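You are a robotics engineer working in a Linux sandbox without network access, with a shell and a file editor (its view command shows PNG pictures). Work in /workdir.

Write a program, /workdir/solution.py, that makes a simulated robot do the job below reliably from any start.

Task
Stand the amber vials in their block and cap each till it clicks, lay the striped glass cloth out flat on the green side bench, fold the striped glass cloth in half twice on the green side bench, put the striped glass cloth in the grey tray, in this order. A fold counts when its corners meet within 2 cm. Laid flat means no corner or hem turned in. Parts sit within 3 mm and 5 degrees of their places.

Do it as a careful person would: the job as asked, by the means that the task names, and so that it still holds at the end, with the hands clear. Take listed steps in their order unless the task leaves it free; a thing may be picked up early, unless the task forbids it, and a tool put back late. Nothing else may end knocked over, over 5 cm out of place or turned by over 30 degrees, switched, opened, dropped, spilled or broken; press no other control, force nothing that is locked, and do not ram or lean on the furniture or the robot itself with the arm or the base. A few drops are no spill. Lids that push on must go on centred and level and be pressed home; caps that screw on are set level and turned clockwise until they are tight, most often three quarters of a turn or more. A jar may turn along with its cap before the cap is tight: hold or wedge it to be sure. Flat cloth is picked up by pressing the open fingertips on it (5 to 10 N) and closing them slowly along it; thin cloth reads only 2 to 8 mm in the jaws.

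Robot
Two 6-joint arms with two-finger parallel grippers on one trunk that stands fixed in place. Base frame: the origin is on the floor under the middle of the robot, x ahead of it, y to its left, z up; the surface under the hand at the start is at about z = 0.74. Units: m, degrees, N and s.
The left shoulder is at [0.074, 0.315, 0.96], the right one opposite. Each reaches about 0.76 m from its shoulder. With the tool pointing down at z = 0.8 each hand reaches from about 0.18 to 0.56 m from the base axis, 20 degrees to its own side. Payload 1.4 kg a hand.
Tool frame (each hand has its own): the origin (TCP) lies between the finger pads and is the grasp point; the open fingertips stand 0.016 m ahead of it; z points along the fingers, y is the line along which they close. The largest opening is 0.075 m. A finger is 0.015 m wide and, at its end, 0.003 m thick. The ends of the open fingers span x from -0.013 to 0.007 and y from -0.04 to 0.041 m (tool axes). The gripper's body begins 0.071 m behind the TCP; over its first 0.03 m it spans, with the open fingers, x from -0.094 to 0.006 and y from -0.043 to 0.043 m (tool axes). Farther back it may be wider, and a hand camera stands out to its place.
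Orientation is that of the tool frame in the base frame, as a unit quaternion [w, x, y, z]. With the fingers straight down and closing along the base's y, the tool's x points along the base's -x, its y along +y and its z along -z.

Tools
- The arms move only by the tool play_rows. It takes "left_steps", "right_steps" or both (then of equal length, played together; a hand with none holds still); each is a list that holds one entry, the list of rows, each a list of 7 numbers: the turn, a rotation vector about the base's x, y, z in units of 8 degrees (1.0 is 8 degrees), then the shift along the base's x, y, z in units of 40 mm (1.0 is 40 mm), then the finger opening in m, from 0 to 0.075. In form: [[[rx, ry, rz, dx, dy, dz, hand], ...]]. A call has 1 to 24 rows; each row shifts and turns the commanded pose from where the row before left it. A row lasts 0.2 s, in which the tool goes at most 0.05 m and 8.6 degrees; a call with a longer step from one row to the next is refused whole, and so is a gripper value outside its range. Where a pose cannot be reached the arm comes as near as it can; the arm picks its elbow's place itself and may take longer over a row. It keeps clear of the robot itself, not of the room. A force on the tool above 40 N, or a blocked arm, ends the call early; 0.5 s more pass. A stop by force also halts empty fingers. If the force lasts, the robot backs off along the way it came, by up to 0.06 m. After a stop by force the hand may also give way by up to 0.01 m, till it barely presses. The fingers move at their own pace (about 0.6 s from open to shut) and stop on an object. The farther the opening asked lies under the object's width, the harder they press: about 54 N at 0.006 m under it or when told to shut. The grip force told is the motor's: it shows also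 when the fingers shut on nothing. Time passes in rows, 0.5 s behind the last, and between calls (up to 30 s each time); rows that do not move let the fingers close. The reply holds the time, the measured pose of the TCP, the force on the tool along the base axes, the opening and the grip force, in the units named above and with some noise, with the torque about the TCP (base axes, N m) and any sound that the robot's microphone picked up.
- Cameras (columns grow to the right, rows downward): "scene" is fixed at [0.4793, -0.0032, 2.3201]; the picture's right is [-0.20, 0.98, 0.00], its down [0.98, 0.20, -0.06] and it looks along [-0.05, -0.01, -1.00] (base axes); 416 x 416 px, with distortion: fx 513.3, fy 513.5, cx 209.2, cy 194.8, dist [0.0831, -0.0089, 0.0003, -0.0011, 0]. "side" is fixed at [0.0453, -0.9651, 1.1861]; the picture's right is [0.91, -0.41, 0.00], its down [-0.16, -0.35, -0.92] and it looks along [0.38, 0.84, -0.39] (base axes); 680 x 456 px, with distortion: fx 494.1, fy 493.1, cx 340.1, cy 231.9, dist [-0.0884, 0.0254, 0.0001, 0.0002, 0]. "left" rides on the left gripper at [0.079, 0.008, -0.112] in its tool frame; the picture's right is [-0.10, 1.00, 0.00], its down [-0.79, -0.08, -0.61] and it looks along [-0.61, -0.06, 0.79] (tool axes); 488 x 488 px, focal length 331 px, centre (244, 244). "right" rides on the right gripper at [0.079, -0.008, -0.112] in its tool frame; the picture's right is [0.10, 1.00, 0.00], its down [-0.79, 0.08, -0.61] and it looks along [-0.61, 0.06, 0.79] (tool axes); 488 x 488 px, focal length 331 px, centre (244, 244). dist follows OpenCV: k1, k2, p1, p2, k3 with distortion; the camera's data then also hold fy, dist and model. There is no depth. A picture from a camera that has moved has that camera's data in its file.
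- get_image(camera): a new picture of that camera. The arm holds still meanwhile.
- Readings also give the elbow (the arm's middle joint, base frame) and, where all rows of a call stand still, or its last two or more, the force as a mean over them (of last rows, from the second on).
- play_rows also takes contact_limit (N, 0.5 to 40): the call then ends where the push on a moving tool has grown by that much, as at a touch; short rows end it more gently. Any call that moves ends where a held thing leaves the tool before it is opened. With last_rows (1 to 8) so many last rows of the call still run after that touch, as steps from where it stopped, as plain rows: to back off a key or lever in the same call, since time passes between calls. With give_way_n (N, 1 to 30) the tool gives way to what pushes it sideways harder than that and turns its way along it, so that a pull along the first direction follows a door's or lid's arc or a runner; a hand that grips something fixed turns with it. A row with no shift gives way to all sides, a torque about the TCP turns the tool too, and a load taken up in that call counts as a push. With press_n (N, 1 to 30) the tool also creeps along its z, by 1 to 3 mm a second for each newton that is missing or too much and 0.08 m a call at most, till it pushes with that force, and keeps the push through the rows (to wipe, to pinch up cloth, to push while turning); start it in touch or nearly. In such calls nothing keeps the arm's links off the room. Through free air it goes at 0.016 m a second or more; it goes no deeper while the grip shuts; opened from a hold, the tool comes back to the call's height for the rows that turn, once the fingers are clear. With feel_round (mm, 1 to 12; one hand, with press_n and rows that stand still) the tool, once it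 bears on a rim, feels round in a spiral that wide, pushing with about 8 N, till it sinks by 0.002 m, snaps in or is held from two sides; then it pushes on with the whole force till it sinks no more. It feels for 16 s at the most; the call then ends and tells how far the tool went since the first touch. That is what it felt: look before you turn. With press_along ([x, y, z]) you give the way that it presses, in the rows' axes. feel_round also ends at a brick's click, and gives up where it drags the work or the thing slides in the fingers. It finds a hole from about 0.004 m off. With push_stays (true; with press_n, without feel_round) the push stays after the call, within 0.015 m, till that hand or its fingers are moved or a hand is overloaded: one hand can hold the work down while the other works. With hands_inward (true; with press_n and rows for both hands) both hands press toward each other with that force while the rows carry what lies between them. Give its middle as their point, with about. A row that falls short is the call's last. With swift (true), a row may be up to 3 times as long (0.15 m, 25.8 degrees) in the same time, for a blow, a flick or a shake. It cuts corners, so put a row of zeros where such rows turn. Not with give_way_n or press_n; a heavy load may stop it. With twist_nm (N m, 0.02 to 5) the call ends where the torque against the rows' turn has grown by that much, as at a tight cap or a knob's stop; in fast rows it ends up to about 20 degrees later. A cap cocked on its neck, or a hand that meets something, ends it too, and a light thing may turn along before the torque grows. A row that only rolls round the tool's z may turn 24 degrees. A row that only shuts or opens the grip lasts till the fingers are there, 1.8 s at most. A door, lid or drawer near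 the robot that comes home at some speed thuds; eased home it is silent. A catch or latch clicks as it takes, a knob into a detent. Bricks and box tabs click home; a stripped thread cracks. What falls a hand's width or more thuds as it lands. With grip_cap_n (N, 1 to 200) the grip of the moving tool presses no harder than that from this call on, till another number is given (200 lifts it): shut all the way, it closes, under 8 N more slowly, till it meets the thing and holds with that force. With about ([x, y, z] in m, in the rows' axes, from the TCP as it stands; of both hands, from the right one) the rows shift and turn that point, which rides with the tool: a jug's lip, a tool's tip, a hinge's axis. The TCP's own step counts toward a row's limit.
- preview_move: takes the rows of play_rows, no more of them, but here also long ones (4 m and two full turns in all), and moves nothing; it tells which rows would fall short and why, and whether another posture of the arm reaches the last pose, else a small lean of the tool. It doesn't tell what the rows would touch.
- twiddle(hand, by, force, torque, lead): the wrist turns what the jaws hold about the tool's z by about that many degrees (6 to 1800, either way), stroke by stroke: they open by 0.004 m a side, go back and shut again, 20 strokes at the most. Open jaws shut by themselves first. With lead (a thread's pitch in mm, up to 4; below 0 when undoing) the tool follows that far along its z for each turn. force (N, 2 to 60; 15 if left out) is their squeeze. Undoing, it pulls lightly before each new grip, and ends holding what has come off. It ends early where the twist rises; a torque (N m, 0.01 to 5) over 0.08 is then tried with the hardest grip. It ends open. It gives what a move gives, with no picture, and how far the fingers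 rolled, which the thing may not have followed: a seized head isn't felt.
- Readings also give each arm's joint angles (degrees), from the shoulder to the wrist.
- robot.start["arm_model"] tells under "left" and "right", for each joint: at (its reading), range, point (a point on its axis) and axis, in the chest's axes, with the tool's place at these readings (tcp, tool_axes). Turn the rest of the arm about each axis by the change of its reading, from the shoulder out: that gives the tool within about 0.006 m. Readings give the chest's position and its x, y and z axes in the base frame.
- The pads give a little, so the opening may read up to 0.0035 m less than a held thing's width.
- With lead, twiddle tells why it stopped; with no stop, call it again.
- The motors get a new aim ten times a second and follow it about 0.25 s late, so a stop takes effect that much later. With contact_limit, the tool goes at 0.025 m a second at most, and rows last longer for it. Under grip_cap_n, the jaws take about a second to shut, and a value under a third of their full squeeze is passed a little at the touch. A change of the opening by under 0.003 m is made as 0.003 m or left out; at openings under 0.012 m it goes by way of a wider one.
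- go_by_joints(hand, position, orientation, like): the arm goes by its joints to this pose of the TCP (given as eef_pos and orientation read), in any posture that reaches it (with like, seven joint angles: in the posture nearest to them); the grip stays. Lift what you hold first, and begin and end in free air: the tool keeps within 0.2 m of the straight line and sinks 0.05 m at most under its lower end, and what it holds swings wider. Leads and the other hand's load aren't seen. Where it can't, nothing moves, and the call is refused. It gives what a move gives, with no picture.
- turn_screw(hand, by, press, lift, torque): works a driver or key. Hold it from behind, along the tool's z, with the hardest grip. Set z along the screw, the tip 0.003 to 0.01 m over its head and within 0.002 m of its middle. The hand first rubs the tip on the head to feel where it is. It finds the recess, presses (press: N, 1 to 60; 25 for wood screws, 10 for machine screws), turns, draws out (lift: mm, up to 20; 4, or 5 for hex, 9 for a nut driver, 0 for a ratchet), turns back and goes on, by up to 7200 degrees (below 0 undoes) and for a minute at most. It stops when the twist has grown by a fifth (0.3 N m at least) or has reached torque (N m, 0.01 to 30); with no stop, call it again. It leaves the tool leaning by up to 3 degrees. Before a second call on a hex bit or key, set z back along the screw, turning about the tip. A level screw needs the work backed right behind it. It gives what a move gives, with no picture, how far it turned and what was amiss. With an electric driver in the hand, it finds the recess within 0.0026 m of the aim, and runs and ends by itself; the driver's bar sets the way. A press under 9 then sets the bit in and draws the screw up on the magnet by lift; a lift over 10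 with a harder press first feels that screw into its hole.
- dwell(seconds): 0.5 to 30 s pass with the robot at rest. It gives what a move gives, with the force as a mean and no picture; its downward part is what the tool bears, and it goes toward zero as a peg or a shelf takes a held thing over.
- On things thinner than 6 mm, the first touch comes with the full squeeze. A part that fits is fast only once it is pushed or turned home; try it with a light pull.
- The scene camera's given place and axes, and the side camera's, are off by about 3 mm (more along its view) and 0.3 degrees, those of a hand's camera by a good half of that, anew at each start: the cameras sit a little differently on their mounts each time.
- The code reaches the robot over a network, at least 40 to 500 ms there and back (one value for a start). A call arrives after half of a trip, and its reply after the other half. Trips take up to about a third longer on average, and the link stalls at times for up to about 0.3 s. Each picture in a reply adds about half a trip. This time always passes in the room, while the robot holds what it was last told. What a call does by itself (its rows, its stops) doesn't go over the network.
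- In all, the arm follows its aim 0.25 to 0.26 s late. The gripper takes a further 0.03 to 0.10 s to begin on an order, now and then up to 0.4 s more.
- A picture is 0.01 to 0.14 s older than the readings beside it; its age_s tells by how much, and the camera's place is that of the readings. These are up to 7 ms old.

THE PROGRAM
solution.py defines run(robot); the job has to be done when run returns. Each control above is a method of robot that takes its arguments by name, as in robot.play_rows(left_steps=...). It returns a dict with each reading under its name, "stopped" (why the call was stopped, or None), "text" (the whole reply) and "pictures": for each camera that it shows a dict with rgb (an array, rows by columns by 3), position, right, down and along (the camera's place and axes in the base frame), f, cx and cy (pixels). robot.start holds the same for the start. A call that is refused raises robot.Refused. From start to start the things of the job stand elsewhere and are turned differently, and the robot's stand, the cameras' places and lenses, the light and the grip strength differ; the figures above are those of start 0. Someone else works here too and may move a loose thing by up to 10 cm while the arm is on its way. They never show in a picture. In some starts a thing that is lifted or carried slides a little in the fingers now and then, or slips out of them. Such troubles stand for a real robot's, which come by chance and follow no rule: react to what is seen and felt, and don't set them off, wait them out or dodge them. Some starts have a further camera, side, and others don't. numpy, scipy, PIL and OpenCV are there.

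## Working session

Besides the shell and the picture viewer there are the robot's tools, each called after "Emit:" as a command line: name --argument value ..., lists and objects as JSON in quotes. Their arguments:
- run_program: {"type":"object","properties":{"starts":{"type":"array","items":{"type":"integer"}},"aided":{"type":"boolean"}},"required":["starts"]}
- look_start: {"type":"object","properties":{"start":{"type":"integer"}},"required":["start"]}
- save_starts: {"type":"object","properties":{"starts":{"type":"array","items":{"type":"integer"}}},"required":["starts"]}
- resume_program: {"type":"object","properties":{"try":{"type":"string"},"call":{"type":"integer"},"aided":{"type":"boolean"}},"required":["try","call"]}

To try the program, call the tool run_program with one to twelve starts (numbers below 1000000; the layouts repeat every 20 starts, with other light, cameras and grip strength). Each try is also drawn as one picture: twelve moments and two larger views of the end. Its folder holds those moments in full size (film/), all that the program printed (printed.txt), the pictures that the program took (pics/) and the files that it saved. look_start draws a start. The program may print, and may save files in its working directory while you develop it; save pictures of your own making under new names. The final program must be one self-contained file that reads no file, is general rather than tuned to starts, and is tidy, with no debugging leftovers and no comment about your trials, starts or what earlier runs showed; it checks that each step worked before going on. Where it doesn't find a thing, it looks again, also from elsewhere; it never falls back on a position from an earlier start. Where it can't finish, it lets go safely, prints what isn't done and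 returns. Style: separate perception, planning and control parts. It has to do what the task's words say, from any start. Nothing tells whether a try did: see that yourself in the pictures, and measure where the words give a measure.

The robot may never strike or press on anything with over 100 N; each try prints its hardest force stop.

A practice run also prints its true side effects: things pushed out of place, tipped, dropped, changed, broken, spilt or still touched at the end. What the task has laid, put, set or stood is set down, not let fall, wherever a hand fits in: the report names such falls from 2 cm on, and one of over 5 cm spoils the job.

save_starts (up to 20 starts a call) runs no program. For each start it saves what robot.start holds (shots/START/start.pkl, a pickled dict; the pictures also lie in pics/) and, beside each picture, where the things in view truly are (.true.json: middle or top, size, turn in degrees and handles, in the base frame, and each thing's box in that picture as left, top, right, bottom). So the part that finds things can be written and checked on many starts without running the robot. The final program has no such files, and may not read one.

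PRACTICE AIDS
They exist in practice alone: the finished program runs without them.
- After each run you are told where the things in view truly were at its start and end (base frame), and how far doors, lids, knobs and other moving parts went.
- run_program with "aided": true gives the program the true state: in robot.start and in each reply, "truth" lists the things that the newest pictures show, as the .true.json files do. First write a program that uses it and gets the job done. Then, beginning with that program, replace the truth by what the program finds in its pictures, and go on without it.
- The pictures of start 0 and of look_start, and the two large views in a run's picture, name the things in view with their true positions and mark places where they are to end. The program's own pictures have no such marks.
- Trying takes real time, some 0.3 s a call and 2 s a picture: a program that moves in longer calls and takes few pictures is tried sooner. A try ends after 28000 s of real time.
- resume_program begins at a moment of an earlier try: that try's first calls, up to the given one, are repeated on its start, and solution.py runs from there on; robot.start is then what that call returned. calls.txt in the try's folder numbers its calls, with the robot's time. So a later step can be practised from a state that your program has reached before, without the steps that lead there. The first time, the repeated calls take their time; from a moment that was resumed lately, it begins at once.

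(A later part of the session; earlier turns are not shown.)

```bash
cd /workdir; cat src/e_ucloth.py
```

```text
# =====================================================================================================
# The job: making room for the cloth
# =====================================================================================================

OPT = dict(press=8.0, margin=0.01, nip=0.055, thick=0.003, share=0.5, lean=35, apex=0.15, sweep=0, stow_nip=0.06, stow_thick=0.007,
           lean1=22, wide1=0.05)


class Mover:
    """Slides the tray or the block along the bench, and back again."""

    def __init__(self, tips, mark, hand):
        self.tips, self.arms, self.model, self.hand = tips, tips.arms, tips.arms.model[hand], hand
        self.mark, self.home = mark, None
        if hand == "right":
            self.name, self.size, self.top = "tray", TRAY_SIZE, TRAY_TOP - 0.01
            self.handle, self.heading, self.width = vec(0, TRAY_SIZE[1] / 2 - 0.003, BENCH_Z + 0.012), 0.0, 0.003
        else:
            self.name, self.size, self.top = "block", BLOCK_SIZE, BLOCK_TOP
            self.handle, self.heading, self.width = vec(0, 0, BENCH_Z + 0.007), -90.0, BLOCK_SIZE[0]

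    def rim(self):
        return self.mark.placed(rectangle(self.size, self.top, 0.01, 0.0)[0])

    def fits(self, view):
        view = copy.copy(view)
        view.clear = view.clear.copy()
        if self.name == "block":
            hide_vials(view, self.mark)
        return self.mark.follow(view, (14, 8, 4, 2)) > 0.5

    def find(self):
        """Looks where it stands now."""
        mark, before = self.mark, self.mark.pose
        for turn in (0, 30, -30):
            pose = gaze(self.model, at_height(before, self.top), 0.2 + 0.8 * max(self.size), turn, 0, 130)
            if pose is None:
                continue
            self.tips.go({self.hand: pose})
            view = self.arms.picture(self.hand)
            for start in (before, None):
                mark.pose = find_box(view, self.size, self.top, range(-45, 46, 5))[1] if start is None else start
                if mark.pose is not None and self.fits(view):
                    note(self.name, mark.pose, turn, start is None)
                    return
        mark.pose = before
        raise Trouble("the %s was not found" % self.name)

    def slide(self, goal):
        arms, hand, wide = self.arms, self.hand, min(self.width + 0.027, OPEN)
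        for tilt in range(0, 46, 5):
            poses = [(self.mark.placed(self.handle, (*pose, 0)) - R @ TIP, R) for pose in np.linspace(self.mark.pose, goal, 5)
                     for R in [tool_axes(np.degrees(pose[2]) + self.heading, tilt)]]
            if min(self.model.margin(p + z * UP, R) for p, R in poses for z in (0, 0.07)) > 3:
                break
        else:
            raise Trouble("the %s is out of reach" % self.name)
        self.tips.go({hand: (poses[0][0] + 0.035 * UP, poses[0][1])}, wide)
        arms.settle(hand, within=0.002)
        stopped = arms.move(hand, *poses[0], speed=0.04)
        if not stopped and arms.pose(hand)[0][2] < poses[0][0][2] + 0.008:
            arms.send({hand: [(*arms.told[hand], opening) for opening in (*np.linspace(wide, self.width, 4), 0, 0)]})
            note("  rim", arms.opening(hand))
            if arms.opening(hand) > max(self.width - 0.005, 0.0005):
                arms.through([{hand: pose} for pose in poses[1:]], speed=0.06)
            arms.relax(hand)
            arms.hold({hand: wide}, rows=2)
        arms.move(hand, *moved(self.model, arms.goal[hand], 0.07 * UP), speed=0.08)
        self.mark.pose = vec(*goal)

    def bring(self, goal):
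        self.home = self.mark.pose if self.home is None else self.home
        for _ in range(4):
            if norm((self.mark.pose - goal) / (0.015, 0.012, 0.08)) < 1:
                return
            self.slide(goal)
            self.find()
        raise Trouble("the %s could not be moved" % self.name)

    def put_back(self):
        if self.home is not None:
            self.find()
            self.bring(self.home)


# =====================================================================================================
# The job: the cloth
# =====================================================================================================

class ClothWork:
    """Spreads the cloth, folds it twice and puts it in the tray."""

    def __init__(self, place):
        self.arms, self.survey, self.models = place.arms, place.survey, place.models
        self.tips = Fingertips(self.arms)
        self.tray, self.block = Mover(self.tips, self.survey.tray, "right"), Mover(self.tips, self.survey.block, "left")
        self.edge = self.survey.bench.pose[0]
        self.folder = "right" if self.survey.ends[0] < -0.6 else "left"
        self.centre = vec(max(self.edge + 0.025, 0.28) + CLOTH_WIDTH / 2, max(self.survey.ends[0] + 0.51, 0.04 * SIDE[self.folder]), BENCH_Z)

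    def spot(self, ahead=0.0, left=0.0, height=0.0):
        """A point measured from the middle of the cloth's place."""
        return self.centre + (ahead, left, height)

    def make_room(self):
        """Slides the block and the tray out of the cloth's place, farther on the side of the hand that makes the second fold."""
        tray, block = self.survey.tray, self.survey.block
        left, right = (0.48, self.centre[1] - 0.32) if self.folder == "left" else (self.centre[1] + 0.28, -0.385)
        self.tips.park("left")
        if self.block.rim()[:, 1].min() < left - 0.01:
            self.block.find()
            self.block.bring(block.pose + (0, left + 0.005 - self.block.rim()[:, 1].min(), 0))
            self.tips.park("left")
        self.tray.find()
        goal = vec(max(self.edge + 0.18, 0.44), max(right - TRAY_SIZE[1] / 2, self.survey.ends[0] + 0.105), 0)
        if self.tray.rim()[:, 1].max() > goal[1] + TRAY_SIZE[1] / 2 + 0.01 or norm((tray.pose - goal) / (0.05, 0.1, 0.3)) > 1:
            self.tray.bring(goal)

    def room(self):
        posts = [(x, y, 0.026, VIAL_TOP) for x, y, _ in self.survey.block.placed(hole_centres())]
        return Room(posts + [(x, y, 0.004, TRAY_TOP) for x, y, _ in self.tray.rim()], self.survey)

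    def nearer_hand(self, point):
        return min(HANDS, key=lambda hand: self.models[hand].distance(point))

    def views(self, targets, rest=1):
        """Pictures from above of {hand: point}."""
        poses = {h: gaze(self.models[h], p, 0.42, -self.models[h].radial(p), 0, 110) for h, p in targets.items()}
        poses = {hand: pose for hand, pose in poses.items() if pose is not None}
        if poses:
            self.tips.go(poses)
            self.arms.hold(dict.fromkeys(poses, OPEN), rows=rest)
        return [self.arms.picture(hand) for hand in poses]

    def look(self, shift=0.0):
        """Maps the cloth, looking on where its outline runs out of sight or where it is not found."""
        views = [view for ahead, rest in ((-0.11, 7), (0.09, 1))
                 for view in self.views({h: self.spot(ahead, 0.17 * SIDE[h] + shift) for h in HANDS}, rest)]
        elsewhere = [at_height(self.survey.tray.pose, BENCH_Z), self.spot(0, 0.45), self.spot(-0.22), self.spot(0.25)]
        for _ in range(6):
            seen = ClothMap(views, self.survey)
            if not seen.found() or self.survey.tray.covers(seen.outline, TRAY_SIZE, 0.015).sum() > 25:
                seen = ClothMap(views, self.survey, in_tray=True)
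            unseen = seen.unseen_rim() if seen.found() else []
            if seen.found() and len(unseen) < 8 or not seen.found() and not elsewhere:
                break
            target = unseen[len(unseen) // 2] if seen.found() else elsewhere.pop(0)
            hand = self.nearer_hand(target)
            self.tips.park(other(hand))
            views += self.views({hand: target}, 4)
        show(seen, "look", views)
        if not seen.found():
            raise Trouble("the cloth was not found")
        return seen

    # ----- spreading -----

    def lay(self, paths, speed=0.2):
        """Takes the hanging cloth to the start of the paths, lets it come to rest and lays it."""
        self.tips.carry({h: shifted(path[0], 0.01 * UP) for h, path in paths.items()}, speed=0.12)
        self.arms.hold(dict.fromkeys(paths, 0.0), rows=4)
        self.tips.carry(*[dict(zip(paths, places)) for places in zip(*paths.values())][1:], speed=speed)

    def trail(self, hand):
        """Lets the cloth hang from one hand and lays it out in a line, so that its lowest corner shows."""
        tips, side, model = self.tips, SIDE[hand], self.models[hand]
        end = turned(model, self.centre + (0.11, 0.24 * side, 0), 0.0)
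        for back in np.arange(0.2, -0.1, -0.02):
            way = end[:3] - vec(max(self.edge + 0.08, 0.3), self.centre[1] - back * side, BENCH_Z)
            path = plan_lay(end, unit(way), 0.55, norm(way))
            if reachable(model, path):
                break
        tips.park(other(hand))
        tips.carry({hand: shifted(end, (0.4 - end[0], 0.1 * side - end[1], 0.4)) if tips.tip(hand)[2] > BENCH_Z + 0.2
                    else np.r_[at_height(tips.tip(hand), BENCH_Z + 0.3), tips.angles[hand][0], 0, 0]},
                   {hand: shifted(path[0], 0.11 * unit(way) + 0.02 * UP)})
        self.lay({hand: path})
        tips.release(hand)

    def hang(self, places, wide):
        """Pinches the cloth with one hand and trails it. Tells where that hand let go."""
        (hand,) = places
        self.tips.park(other(hand))
        self.tips.pinch(places, wide + 0.005)
        self.trail(hand)
        return at_height(self.tips.tip(hand), BENCH_Z)

    def pair(self, centre, apart, headings, tilt=0.0):
        return {h: turned(self.models[h], centre + SIDE[h] * apart / 2 * LEFT, headings[h], tilt) for h in HANDS}

    def stretch(self, height, headings):
        """Lifts the cloth with both hands and parts them until it is taut. Tells how far apart they then are."""
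        tips, centre, apart = self.tips, self.spot(-0.03, 0, height), self.tips.apart() - 0.025
        between = (tips.tip("left") + tips.tip("right") + centre) / 3
        tips.carry({h: shifted(tips.place(h), 0.06 * UP + 0.008 * unit(between - tips.tip(h))) for h in HANDS},
                   self.pair(centre, apart, headings))
        while tips.apart() > apart - 0.014 and apart < 0.6:
            apart += 0.025
            tips.carry(self.pair(centre, apart, headings))
        note("  taut %.3f %.3f" % (apart, tips.apart()))
        return tips.apart()

    def lay_pair(self, ends, way, top, speed=0.2, lean=0.0):
        """Lays what hangs from both hands, with as long a run as the arms and the bench allow."""
        farthest = min(0.76, self.edge + BENCH_DEPTH - 0.05)
        for run in np.arange(top + 0.17, 0.1, -0.015):
            paths = {h: plan_lay(ends[h], way, top, run, lean) for h in HANDS}
            if all(0.19 < paths[h][0][0] < farthest and reachable(self.models[h], paths[h]) for h in HANDS):
                break
        note("  lay", way[0], "top %.3f run %.3f" % (top, run))
        self.lay(paths, speed)

    def spread_by(self, grasp, places, wide):
        """Takes the cloth by two tips, stretches it and lays it so that it trails."""
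        tips = self.tips
        tips.pinch(places, wide)
        headings = {h: places[h][3] + grasp.turn(h) for h in HANDS}
        apart = self.stretch(0.36 if grasp.side else 0.42, headings)
        way = 1 if grasp.side < 0 else -1
        end = self.spot(way * (CLOTH_WIDTH / 2 - 0.02), 0.0 if grasp.side else -0.02)
        ends = self.pair(end, apart + 0.012 * abs(grasp.side), headings)
        self.lay_pair(ends, way * AHEAD, 0.31 if grasp.side or apart < 0.5 else 0.26)
        if grasp.side:
            tips.smooth_out(HANDS, wide)
        else:
            tips.release(*HANDS)

    def spread(self, seen, shunned):
        """Works the cloth from a heap to a diagonal, from there to a long edge, and by its edges till it lies flat."""
        best, stale, diagonals, misses, held = 0.0, 0, 0, 0, None
        for step in range(30):
            quad = Quad(seen)
            tell_quad(quad)
            if quad.is_flat():
                return quad
            best, stale = max(best, seen.area), 0 if seen.area > best + 0.04 else stale + 1
            edges = [grasp for grasp in edge_grasps(seen) if stale < (7 if grasp.merit > 2 else 3)]
            pairs = far_grasps(seen) if diagonals < 2 and (step or seen.area > 0.4) else []
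            choice, wide = None, 0.045 + 0.012 * (misses % 3)
            for grasps in (edges, pairs, single_grasps(seen, self.models, held)):
                choice = choice or plan_grasp(self.models, self.room(), grasps, shunned, 0.62 * wide)
            if choice is None:
                raise Trouble("the cloth is out of reach")
            grasp, places = choice
            mark_places(places); vary("edge" if grasp.side else "pair" if len(places) > 1 else "hang", grasp)
            try:
                held = self.spread_by(grasp, places, wide) if len(places) > 1 else self.hang(places, wide)
                best, diagonals, misses, shunned = best * abs(grasp.side), (diagonals + 1) * (len(places) > 1 and not grasp.side), 0, []
            except Trouble as trouble:
                note("TROUBLE", trouble)
                misses, shunned = misses + 1, shunned + [tip.point for tip in grasp.tips.values()]
                self.let_go()
            seen = self.look()
        raise Trouble("the cloth could not be laid flat")

    # ----- folding and putting away -----

    def fold_lengthwise(self, quad):
        """Lifts the cloth by the middles of its short hems and lays it down doubled, the crease toward the robot."""
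        tips, ends, wide = self.tips, quad.crease_line(), OPT["wide1"]
        left = unit(ends["left"] - ends["right"])
        places = {h: bench_place(self.models[h], ends[h] - 0.02 * SIDE[h] * left, bearing(-SIDE[h] * left)) for h in HANDS}
        if any(place is None for place in places.values()):
            raise Trouble("the cloth's short hems are out of reach")
        mark_places(places); note("  midline", [np.round(ends[h][:2] * 1e3).tolist() for h in HANDS])
        tips.pinch(places, wide)
        hang, apart = (CLOTH_WIDTH - wide) / 2, norm((places["left"] - places["right"])[:3]) + 0.004
        crease = vec(max(self.edge + 0.03, 0.3), 0.1 * SIDE[self.folder], BENCH_Z)
        ends = self.pair(crease, apart, {h: -90 * SIDE[h] for h in HANDS}, PINCH_TILT)
        tips.carry({h: shifted(tips.place(h), (hang + 0.02) * UP) for h in HANDS}, speed=0.1)
        truth("turned", None)
        self.lay_pair(ends, -AHEAD, hang + 0.008, 0.12, OPT["lean1"])
        tips.release(*HANDS)

    def fold_across(self, quad):
        """Nips the end of the doubled cloth that is farther from the folding hand, and lays it on the other end."""
        tips, hand, side = self.tips, self.folder, SIDE[self.folder]
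        (edge, inward), (hem, back) = quad.end(-side, OPT["share"]), quad.end(side, OPT["share"])
        nip = Nip(self.models[hand], edge, inward, OPT["thick"], OPT["nip"])
        tips.nip(hand, nip)
        start = shifted(nip.place, nip.wide / 2 * inward)
        end = vec(*(hem + nip.depth * back), start[3] + wrap(bearing(-back) - bearing(inward)), start[4], 0)
        mark_places({0: nip.place, 1: end}); note("  nip", np.round(edge * 1e3), np.round(hem * 1e3), np.round(start, 3), np.round(end, 3))
        path = [{hand: place} for place in plan_turnover(start, end, -nip.sense * OPT["lean"])]
        tips.carry(*path[:2], speed=0.12)
        truth("turned", hand)
        tips.carry(*path[2:], speed=0.1)
        self.arms.settle(hand, within=0.002)
        truth("laid", hand); note("  at", np.round((tips.tip(hand) - end[:3]) * 1e3))
        if OPT["sweep"]:
            self.arms.send({hand: [(*self.arms.told[hand], opening) for opening in (0.008, 0.016)]})
            tips.through([{hand: moved(self.models[hand], self.arms.goal[hand], 0.004 * UP - (nip.depth + 0.005) * back)}], 0.06)
        tips.release(hand)

    def stow(self, quad):
        """Nips the folded cloth by its last crease and draws it over the tray's rim into the tray."""
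        tips, tray = self.tips, self.survey.tray
        self.tray.find()
        nip = Nip(self.models["right"], *quad.end(-SIDE[self.folder]), OPT["stow_thick"], OPT["stow_nip"])
        tips.nip("right", nip)
        mark_places({0: nip.place})
        heading, tilt = np.degrees(tray.pose[2]) - 90, nip.place[4]
        path = [vec(*tray.placed((-nip.sense * along, -0.008, BENCH_Z + height)), heading, tilt, nip.sense * roll)
                for along, height, roll in ((-0.2, 0.26, 0), (-0.2, 0.225, 0), (-0.09, 0.17, 0), (0, 0.09, 10), (0.12 - nip.depth, 0.022, 15))]
        tips.carry({"right": shifted(tips.place("right"), 0.08 * nip.inward + 0.24 * UP)}, {"right": path[0]}, speed=0.12)
        truth("carried", "right")
        tips.carry(*[{"right": place} for place in path[1:]], speed=0.1)
        truth("laid", "right")
        tips.release("right")

    def let_go(self):
        """After a step that did not work: lays down what is held, and frees the hands."""
        arms, tips = self.arms, self.tips
        holders, shut = [hand for hand in HANDS if tips.holds(hand)], [hand for hand in HANDS if arms.jaws[hand] == 0]
        try:
            if holders and max(tips.tip(hand)[2] for hand in holders) < BENCH_Z + 0.05:
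                tips.smooth_out(shut, 0.05)
            elif len(holders) == 1:
                self.trail(holders[0])
            elif holders:
                pairs = [self.pair(self.spot(ahead, 0, height), max(tips.apart() - 0.02, 0.24), dict.fromkeys(HANDS, 0.0))
                         for ahead, height in ((-0.07, 0.35), (0.1, 0.015))]
                tips.carry(*pairs)
        except Trouble as trouble:
            note("TROUBLE in let_go", trouble)
        low = [hand for hand in HANDS if arms.jaws[hand] == 0]
        if low:
            tips.release(*low)
```

```bash
cd /workdir; cat src/d_ucloth.py; cat src/c_uplan.py
```

```text
class Fingertips:
    """Pinches cloth, carries it and lets it go."""

    def __init__(self, arms):
        self.arms, self.angles = arms, {hand: np.zeros(3) for hand in HANDS}

    def place(self, hand):
        p, R = self.arms.goal[hand]
        return vec(*(p + R @ TIP), *self.angles[hand])

    def tip(self, hand):
        p, R = self.arms.pose(hand)
        return p + R @ TIP

    def apart(self):
        return norm(self.tip("left") - self.tip("right"))

    def holds(self, hand):
        return self.arms.jaws[hand] == 0 and self.arms.opening(hand) > 0.0002

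    def through(self, stations, speed):
        stopped = self.arms.through(stations, speed=speed)
        if stopped:
            raise Trouble("the hands were stopped: " + stopped)

    def go(self, poses, jaws=OPEN):
        """Takes empty hands to {hand: pose}, well above all that is on the bench."""
        arms, height = self.arms, BENCH_Z + 0.12

        def high(hand, pose):
            return pose if pose[0][2] > height - 0.01 else moved(arms.model[hand], pose, (height - pose[0][2]) * UP)

        stations = [{h: high(h, arms.goal[h]) for h in poses if arms.goal[h][0][2] <= height - 0.01},
                    {h: (*high(h, pose), jaws) for h, pose in poses.items()},
                    {h: pose for h, pose in poses.items() if pose[0][2] <= height - 0.01}]
        self.through([station for station in stations if station], 0.22)

    def park(self, *hands):
        self.go({hand: lookout(self.arms.model[hand], 45, 45) for hand in hands})

    def carry(self, *stops, speed=0.15):
        """Moves hands that hold the cloth through stops, each {hand: place}."""
        arms, hands = self.arms, list(stops[0])
        places = {h: np.array([self.place(h)] + [stop[h] for stop in stops]) for h in hands}
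        steps = [np.diff(places[h], axis=0) for h in hands]
        seconds = np.max([np.maximum(np.linalg.norm(s[:, :3], axis=1) / speed, np.linalg.norm(s[:, 3:], axis=1) / 35)
                          for s in steps], axis=0)
        counts = np.maximum(np.ceil(seconds / ROW_TIME), 1).astype(int)
        poses = {h: plan_carry(arms.model[h], arms.goal[h], places[h], counts) for h in hands}
        if any(track is None for track in poses.values()):
            note(places)
            raise Trouble("a place is out of reach")
        self.angles.update({h: places[h][-1, 3:] for h in hands})
        stopped = arms.follow({h: [(p, R, 0.0) for p, R in poses[h]] for h in hands})
        if stopped:
            raise Trouble("the hands were stopped: " + stopped)
        if not all(map(self.holds, hands)):
            raise Trouble("the cloth slipped out of the fingers")

    def over(self, places, height):
        """The poses at this height over {hand: place}."""
        poses = {h: exact_pose(place) for h, place in places.items()}
        return {h: (p + height * UP, R) if height < 0.021 else moved(self.arms.model[h], (p, R), height * UP)
                for h, (p, R) in poses.items()}

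    def hover(self, places, wide):
        """Brings the open fingertips close over {hand: place}."""
        self.go(self.over(places, 0.05), wide)
        self.through([self.over(places, 0.015)], 0.1)
        self.arms.settle(*places, within=0.002)

    def rub(self, places, first, last, newtons, sweep=0 * UP):
        """Presses the fingertips down, slowly changes their opening, and lifts them a little.

        Two hands meanwhile move along the line between them, so that they neither pull nor push the cloth there."""
        arms, drift = self.arms, dict.fromkeys(places, sweep)
        for hand in places if len(places) > 1 else ():
            way = unit((places[other(hand)] - places[hand])[:3])
            drift[hand] = (first - last) / 2 * abs(direction(places[hand][3] + 90) @ way) * way
        self.through([self.over(places, -0.001)], 0.04)
        arms.push({h: -newtons * UP for h in places}, rows=2)
        note("  pressed", *[(h[0], np.round((self.tip(h) - places[h][:3]) * 1e3), np.round(places[h][3:5]), float(arms.force(h)[2]), round(float(arms.reading[h + '_ft_torque'] @ direction(places[h][3])), 2)) for h in places])
        parts = np.r_[np.linspace(0, 1, int(abs(last - first) / 0.007) + 2)[1:], 1, 1]
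        if arms.send({h: [(arms.told[h][0] + s * drift[h], arms.told[h][1], first + s * (last - first)) for s in parts] for h in places}):
            arms.push({h: -newtons * UP for h in places}, rows=2)
            arms.hold({h: last for h in places}, rows=4)
        closed(self, places, last)
        self.through([self.over({h: shifted(place, drift[h]) for h, place in places.items()}, 0.02)], 0.06)
        self.angles.update({h: place[3:] for h, place in places.items()})

    def pinch(self, places, wide, newtons=8.0, sweep=0 * UP):
        self.hover(places, wide)
        self.rub(places, wide, 0.0, newtons, sweep)
        note("  lifted", *[(h[0], self.arms.opening(h)) for h in places])
        if not all(map(self.holds, places)):
            raise Trouble("the fingers did not catch the cloth")

    def nip(self, hand, nip):
        if nip.place is None:
            raise Trouble("the cloth's edge is out of reach")
        self.park(other(hand))
        self.pinch({hand: nip.place}, nip.wide, OPT["press"], (nip.wide / 2 + 0.005) * nip.inward)

    def smooth_out(self, hands, wide):
        """Lets go of cloth that is held just over the bench, and draws out the pleat that the pinch made."""
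        places = {h: bench_place(self.arms.model[h], at_height(self.place(h), BENCH_Z), *self.angles[h][:2]) for h in hands}
        if any(place is None for place in places.values()):
            return self.release(*hands)
        self.through([self.over(places, 0.008)], 0.06)
        self.rub(places, 0.0, wide, 5.0)

    def release(self, *hands):
        """Opens the fingers and draws them back."""
        arms = self.arms
        arms.send({h: [(*arms.told[h], opening) for opening in (0.008, 0.016, 0.025)] for h in hands})
        arms.through([{h: moved(arms.model[h], arms.goal[h], 0.02 * UP - 0.035 * arms.goal[h][1][:, 2]) for h in hands}], speed=0.1)


# =====================================================================================================
# Planning: holding cloth. A place is (x, y, z, heading, tilt, roll) of a hand's fingertips.
# =====================================================================================================

TIP = vec(0.003, 0.0, 0.016)
AHEAD, LEFT = vec(1, 0, 0), vec(0, 1, 0)
SIDE = {"left": 1.0, "right": -1.0}
MOST_TWIST, PINCH_TILT = 108.0, 18.0


def other(hand):
    return HANDS[1 - HANDS.index(hand)]


def shifted(place, by):
    return place + np.r_[by, 0, 0, 0]


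def least_angle(model, tip, axes_at, most):
    """The smallest angle at which the arm reaches the tip with these axes, or None."""
    def reached(angle):
        R = axes_at(angle)
        return model.margin(tip - R @ TIP, R) > 3

    good = next((angle for angle in sorted(range(-30, most + 1, 5), key=abs) if reached(angle)), None)
    if good:
        bad = good - 5 * np.sign(good)
        for _ in range(4):
            good, bad = ((good + bad) / 2, bad) if reached((good + bad) / 2) else (good, (good + bad) / 2)
    return good


def bench_place(model, point, heading, tilt=None, roll=0.0):
    """The place on this point with a tilt as near to the wished one as the arm reaches, or None.

    Tilted fingertips catch cloth better, but close to the robot the wrist has no room for that."""
    tilt = np.interp(point[0], (0.25, 0.31), (0, PINCH_TILT)) if tilt is None else tilt
    beyond = at_height(point + 0.012 * direction(model.radial(point)), BENCH_Z + 0.02)
    extra = least_angle(model, beyond, lambda angle: tool_axes(heading, tilt + angle, roll), int(50 - tilt))
    return None if extra is None else vec(*point[:3], heading, tilt + extra, roll)


def nearest_heading(model, point, heading):
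    """The heading or its opposite, whichever twists the wrist less."""
    return model.radial(point) + wrap(2 * (heading - model.radial(point))) / 2


def leaning(model, tip, axes):
    """The pose with the fingertips here and these axes, but leaning away from the arm's base as far as it must."""
    axis = np.cross(direction(model.radial(tip)), UP)

    def axes_at(angle):
        return rot(np.radians(angle) * axis) @ axes

    angle = least_angle(model, tip, axes_at, 45 if tip[2] < BENCH_Z + 0.04 else 100)
    return None if angle is None else (tip - axes_at(angle) @ TIP, axes_at(angle))


def carry_pose(model, place):
    return leaning(model, place[:3], tool_axes(*place[3:]))


def moved(model, pose, by):
    """The pose shifted by so much, leaning if it must."""
    p, R = pose
    return leaning(model, p + R @ TIP + by, R) or (p + by, R)


def turned(model, point, heading, tilt=0.0):
    """The place at this point whose heading is as near to the given one as the wrist allows."""
    radial = model.radial(point)
    return vec(*point, radial + np.clip(heading - radial, -MOST_TWIST, MOST_TWIST), tilt, 0)


def reachable(model, places):
    return all(carry_pose(model, place) is not None for a, b in zip(places, places[1:]) for place in np.linspace(a, b, 4))


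def plan_carry(model, start, stops, counts):
    """Poses from the start pose through the places, with so many rows from each to the next; None if out of reach."""
    places = np.vstack([np.linspace(a, b, count + 1)[1:] for a, b, count in zip(stops, stops[1:], counts)])
    poses = [carry_pose(model, place) for place in np.vstack([stops[0], places])]
    if any(pose is None for pose in poses):
        return None
    first = rotvec(start[1] @ poses[0][1].T)
    fade = min(1 + np.degrees(norm(first)) / 5, len(places))
    axes = [rot(first * max(1 - row / fade, 0)) @ R for row, (_, R) in enumerate(poses)][1:]
    return [(place[:3] - R @ TIP, R) for place, R in zip(places, axes)]


def plan_pinch(model, room, point, wish, turn=0.0):
    """(cost, place) for a pinch at the point that closes about across the wished heading and is then turned by so much."""
    cloud, best = hand_cloud(model, 0.06), (np.inf, None)
    for change, flip in ((change, flip) for change in sorted(range(-90, 91, 15), key=abs) for flip in (0, 180)):
        twist = wrap(wish + change + flip - model.radial(point))
        cost = (change / 30) ** 2 + abs(twist) / 300 + max(abs(twist) - 100, abs(twist + turn) - 100, 0) / 20
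        place = bench_place(model, point, model.radial(point) + twist) if cost < best[0] else None
        if place is not None and point[0] - 0.022 * abs(direction(place[3])[1]) > room.wall - BENCH_DEPTH + 0.003:
            gap = room.clearance(point + (cloud - TIP) @ tool_axes(*place[3:]).T)
            cost += abs(place[4] - PINCH_TILT) / 25 + (3 * max(1 - gap / 0.01, 0)) ** 2
            best = (cost, place) if cost < best[0] else best
    return best


class Nip:
    """A grip on all layers at an edge: one fingertip pins them, and the other sweeps the edge up against it."""

    def __init__(self, model, edge, inward, thickness, wide):
        self.wide, self.depth, self.inward = wide, wide - OPT["margin"], inward
        heading = nearest_heading(model, edge, bearing(inward) + 90)
        self.sense = np.sign(inward @ direction(heading + 90))
        middle = edge + (self.depth - wide / 2) * inward + thickness / 2 * UP
        roll = self.sense * np.degrees(np.arcsin(thickness / wide))
        places = [bench_place(model, point, heading, roll=roll) for point in (middle, middle + wide / 2 * inward)]
        self.place = None if any(place is None for place in places) else vec(*middle, *max(places, key=lambda place: place[4])[3:])


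def plan_turnover(start, end, lean):
    """Places for carrying an end of the cloth over onto the other end, the fingers coming to point back at the crease."""
    return [start + share * (end - start) + (0, 0, height, 0, 0, share * lean)
            for share, height in zip((0.25, 0.5, 0.75, 0.92, 1), np.r_[OPT["apex"] * vec(0.63, 1, 0.67), 0.042, 0.011])]


def plan_lay(end, way, top, run, lean=0.0):
    """Places for laying what hangs from this height, as the fingertips go so far along the way to the end.

    The path is shallowest where the cloth touches down, so that its hem trails and does not curl under."""
    roll = lean * np.sign(np.cross(way, direction(end[3]))[2])
    return [shifted(end, height * UP - back * way) + (0, 0, 0, 0, 0, share * roll) for back, height, share in
            ((run, top, 0), (0.55 * run + 0.014, 0.64 * top + 0.01, 0), (0.03, 0.027, 0.9), (0, 0.008 + 0.0002 * lean, 1))]


def exact_pose(place):
    R = tool_axes(*place[3:])
    return place[:3] - R @ TIP, R


def arm_gap(models, places):
    """The least distance between the two arms with the fingertips at these places or close over them."""
    gaps = []
    for height in (0.0, 0.06):
        left, right = (models[h].balls(*exact_pose(shifted(places[h], height * UP))) for h in HANDS)
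        gaps.append((np.linalg.norm(left[:, None, :3] - right[:, :3], axis=2) - left[:, 3:] - right[:, 3]).min())
    return min(gaps)


# =====================================================================================================
# Planning: where to take the cloth next in order to spread it
# =====================================================================================================

class Grasp:
    """Tips of the cloth to be pinched, {hand: tip}. For a long edge, side is 1 if the cloth lies beyond it, else -1."""

    def __init__(self, merit, tips, side=0):
        self.merit, self.tips, self.side = merit, tips, side

    def turn(self, hand):
        """How far the hand must turn, after the pinch, for the cloth to hang untwisted from left to right."""
        tip, across = self.tips[hand], self.tips[other(hand)].point - self.tips[hand].point
        return wrap(-90 * SIDE[hand] - bearing(tip.long if self.side and tip.is_corner() and tip.long @ across > 0 else across))


def tip_pairs(seen):
    return [dict(left=a, right=b) for a in seen.tips for b in seen.tips if a.point[1] - b.point[1] > 0.2]


def edge_grasps(seen):
    """The long edges that show: by two like corners, or by a corner and the tip toward which its hem runs."""
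    for tips in tip_pairs(seen):
        corner, end = sorted(tips.values(), key=lambda tip: -tip.match)
        way, length = unit(end.point - corner.point), norm(end.point - corner.point)
        if not corner.is_corner() or not 0.28 < length < 0.505:
            continue
        across = np.cross(unit(tips["left"].point - tips["right"].point), UP)
        side = np.sign((corner.short - corner.long * (corner.short @ way)) @ across)
        hem = max(seen.shows_hem(corner.point, end.point, side * across),
                  seen.shows_hem(corner.point, corner.point + 0.33 * corner.long, corner.short) - 0.2)
        askew = np.degrees(np.arccos(np.clip(corner.long @ way, -1, 1)))
        if end.is_corner() and end.red_hem == corner.red_hem and end.long @ way < 0 and askew < 60 and hem > 0.1:
            yield Grasp(1 + corner.match + 2 * end.match + hem / 2 - 2 * abs(length - CLOTH_LENGTH), tips, side)
        elif end.match < 0.8 and askew < 25 and hem > 0.4 and length > 0.34:
            yield Grasp(corner.match + hem - 5 * abs(length - CLOTH_LENGTH) - askew / 50, tips, side)


def far_grasps(seen):
    """Pairs of tips that lie far apart."""
    return [Grasp(10 * length + 0.4 * sum(tip.is_corner() for tip in tips.values()), tips) for tips in tip_pairs(seen)
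            for length in [norm(tips["left"].point - tips["right"].point)] if length > 0.32]


def single_grasps(seen, models, last):
    """Single tips: corners and those that stick out far, but not the one that was held last."""
    middle = seen.cells.mean(axis=0)
    return [Grasp(10 * norm(tip.point - (middle if last is None else last)) + tip.is_corner(), {hand: tip})
            for tip in seen.tips for hand in [min(HANDS, key=lambda hand: models[hand].distance(tip.point))]]


def plan_grasp(models, room, grasps, shunned, depth):
    """(grasp, {hand: place}) for the best of the grasps that the hands can make, or None."""
    def worth(grasp):
        return grasp.merit - sum(norm(tip.point - point) < 0.025 for tip in grasp.tips.values() for point in shunned) / 2

    best = (-np.inf, None)
    for grasp in sorted(grasps, key=worth, reverse=True)[:8]:
        if worth(grasp) > best[0]:
            plans = {hand: plan_pinch(models[hand], room, tip.point + depth * tip.inward, bearing(tip.inward),
                                      grasp.turn(hand) if len(grasp.tips) > 1 else 0.0) for hand, tip in grasp.tips.items()}
            places, cost = {hand: plan[1] for hand, plan in plans.items()}, sum(plan[0] for plan in plans.values())
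            if cost < 25 and (len(places) == 1 or arm_gap(models, places) > 0.012) and worth(grasp) - cost / 15 > best[0]:
                best = (worth(grasp) - cost / 15, (grasp, places))
    return best[1]
```

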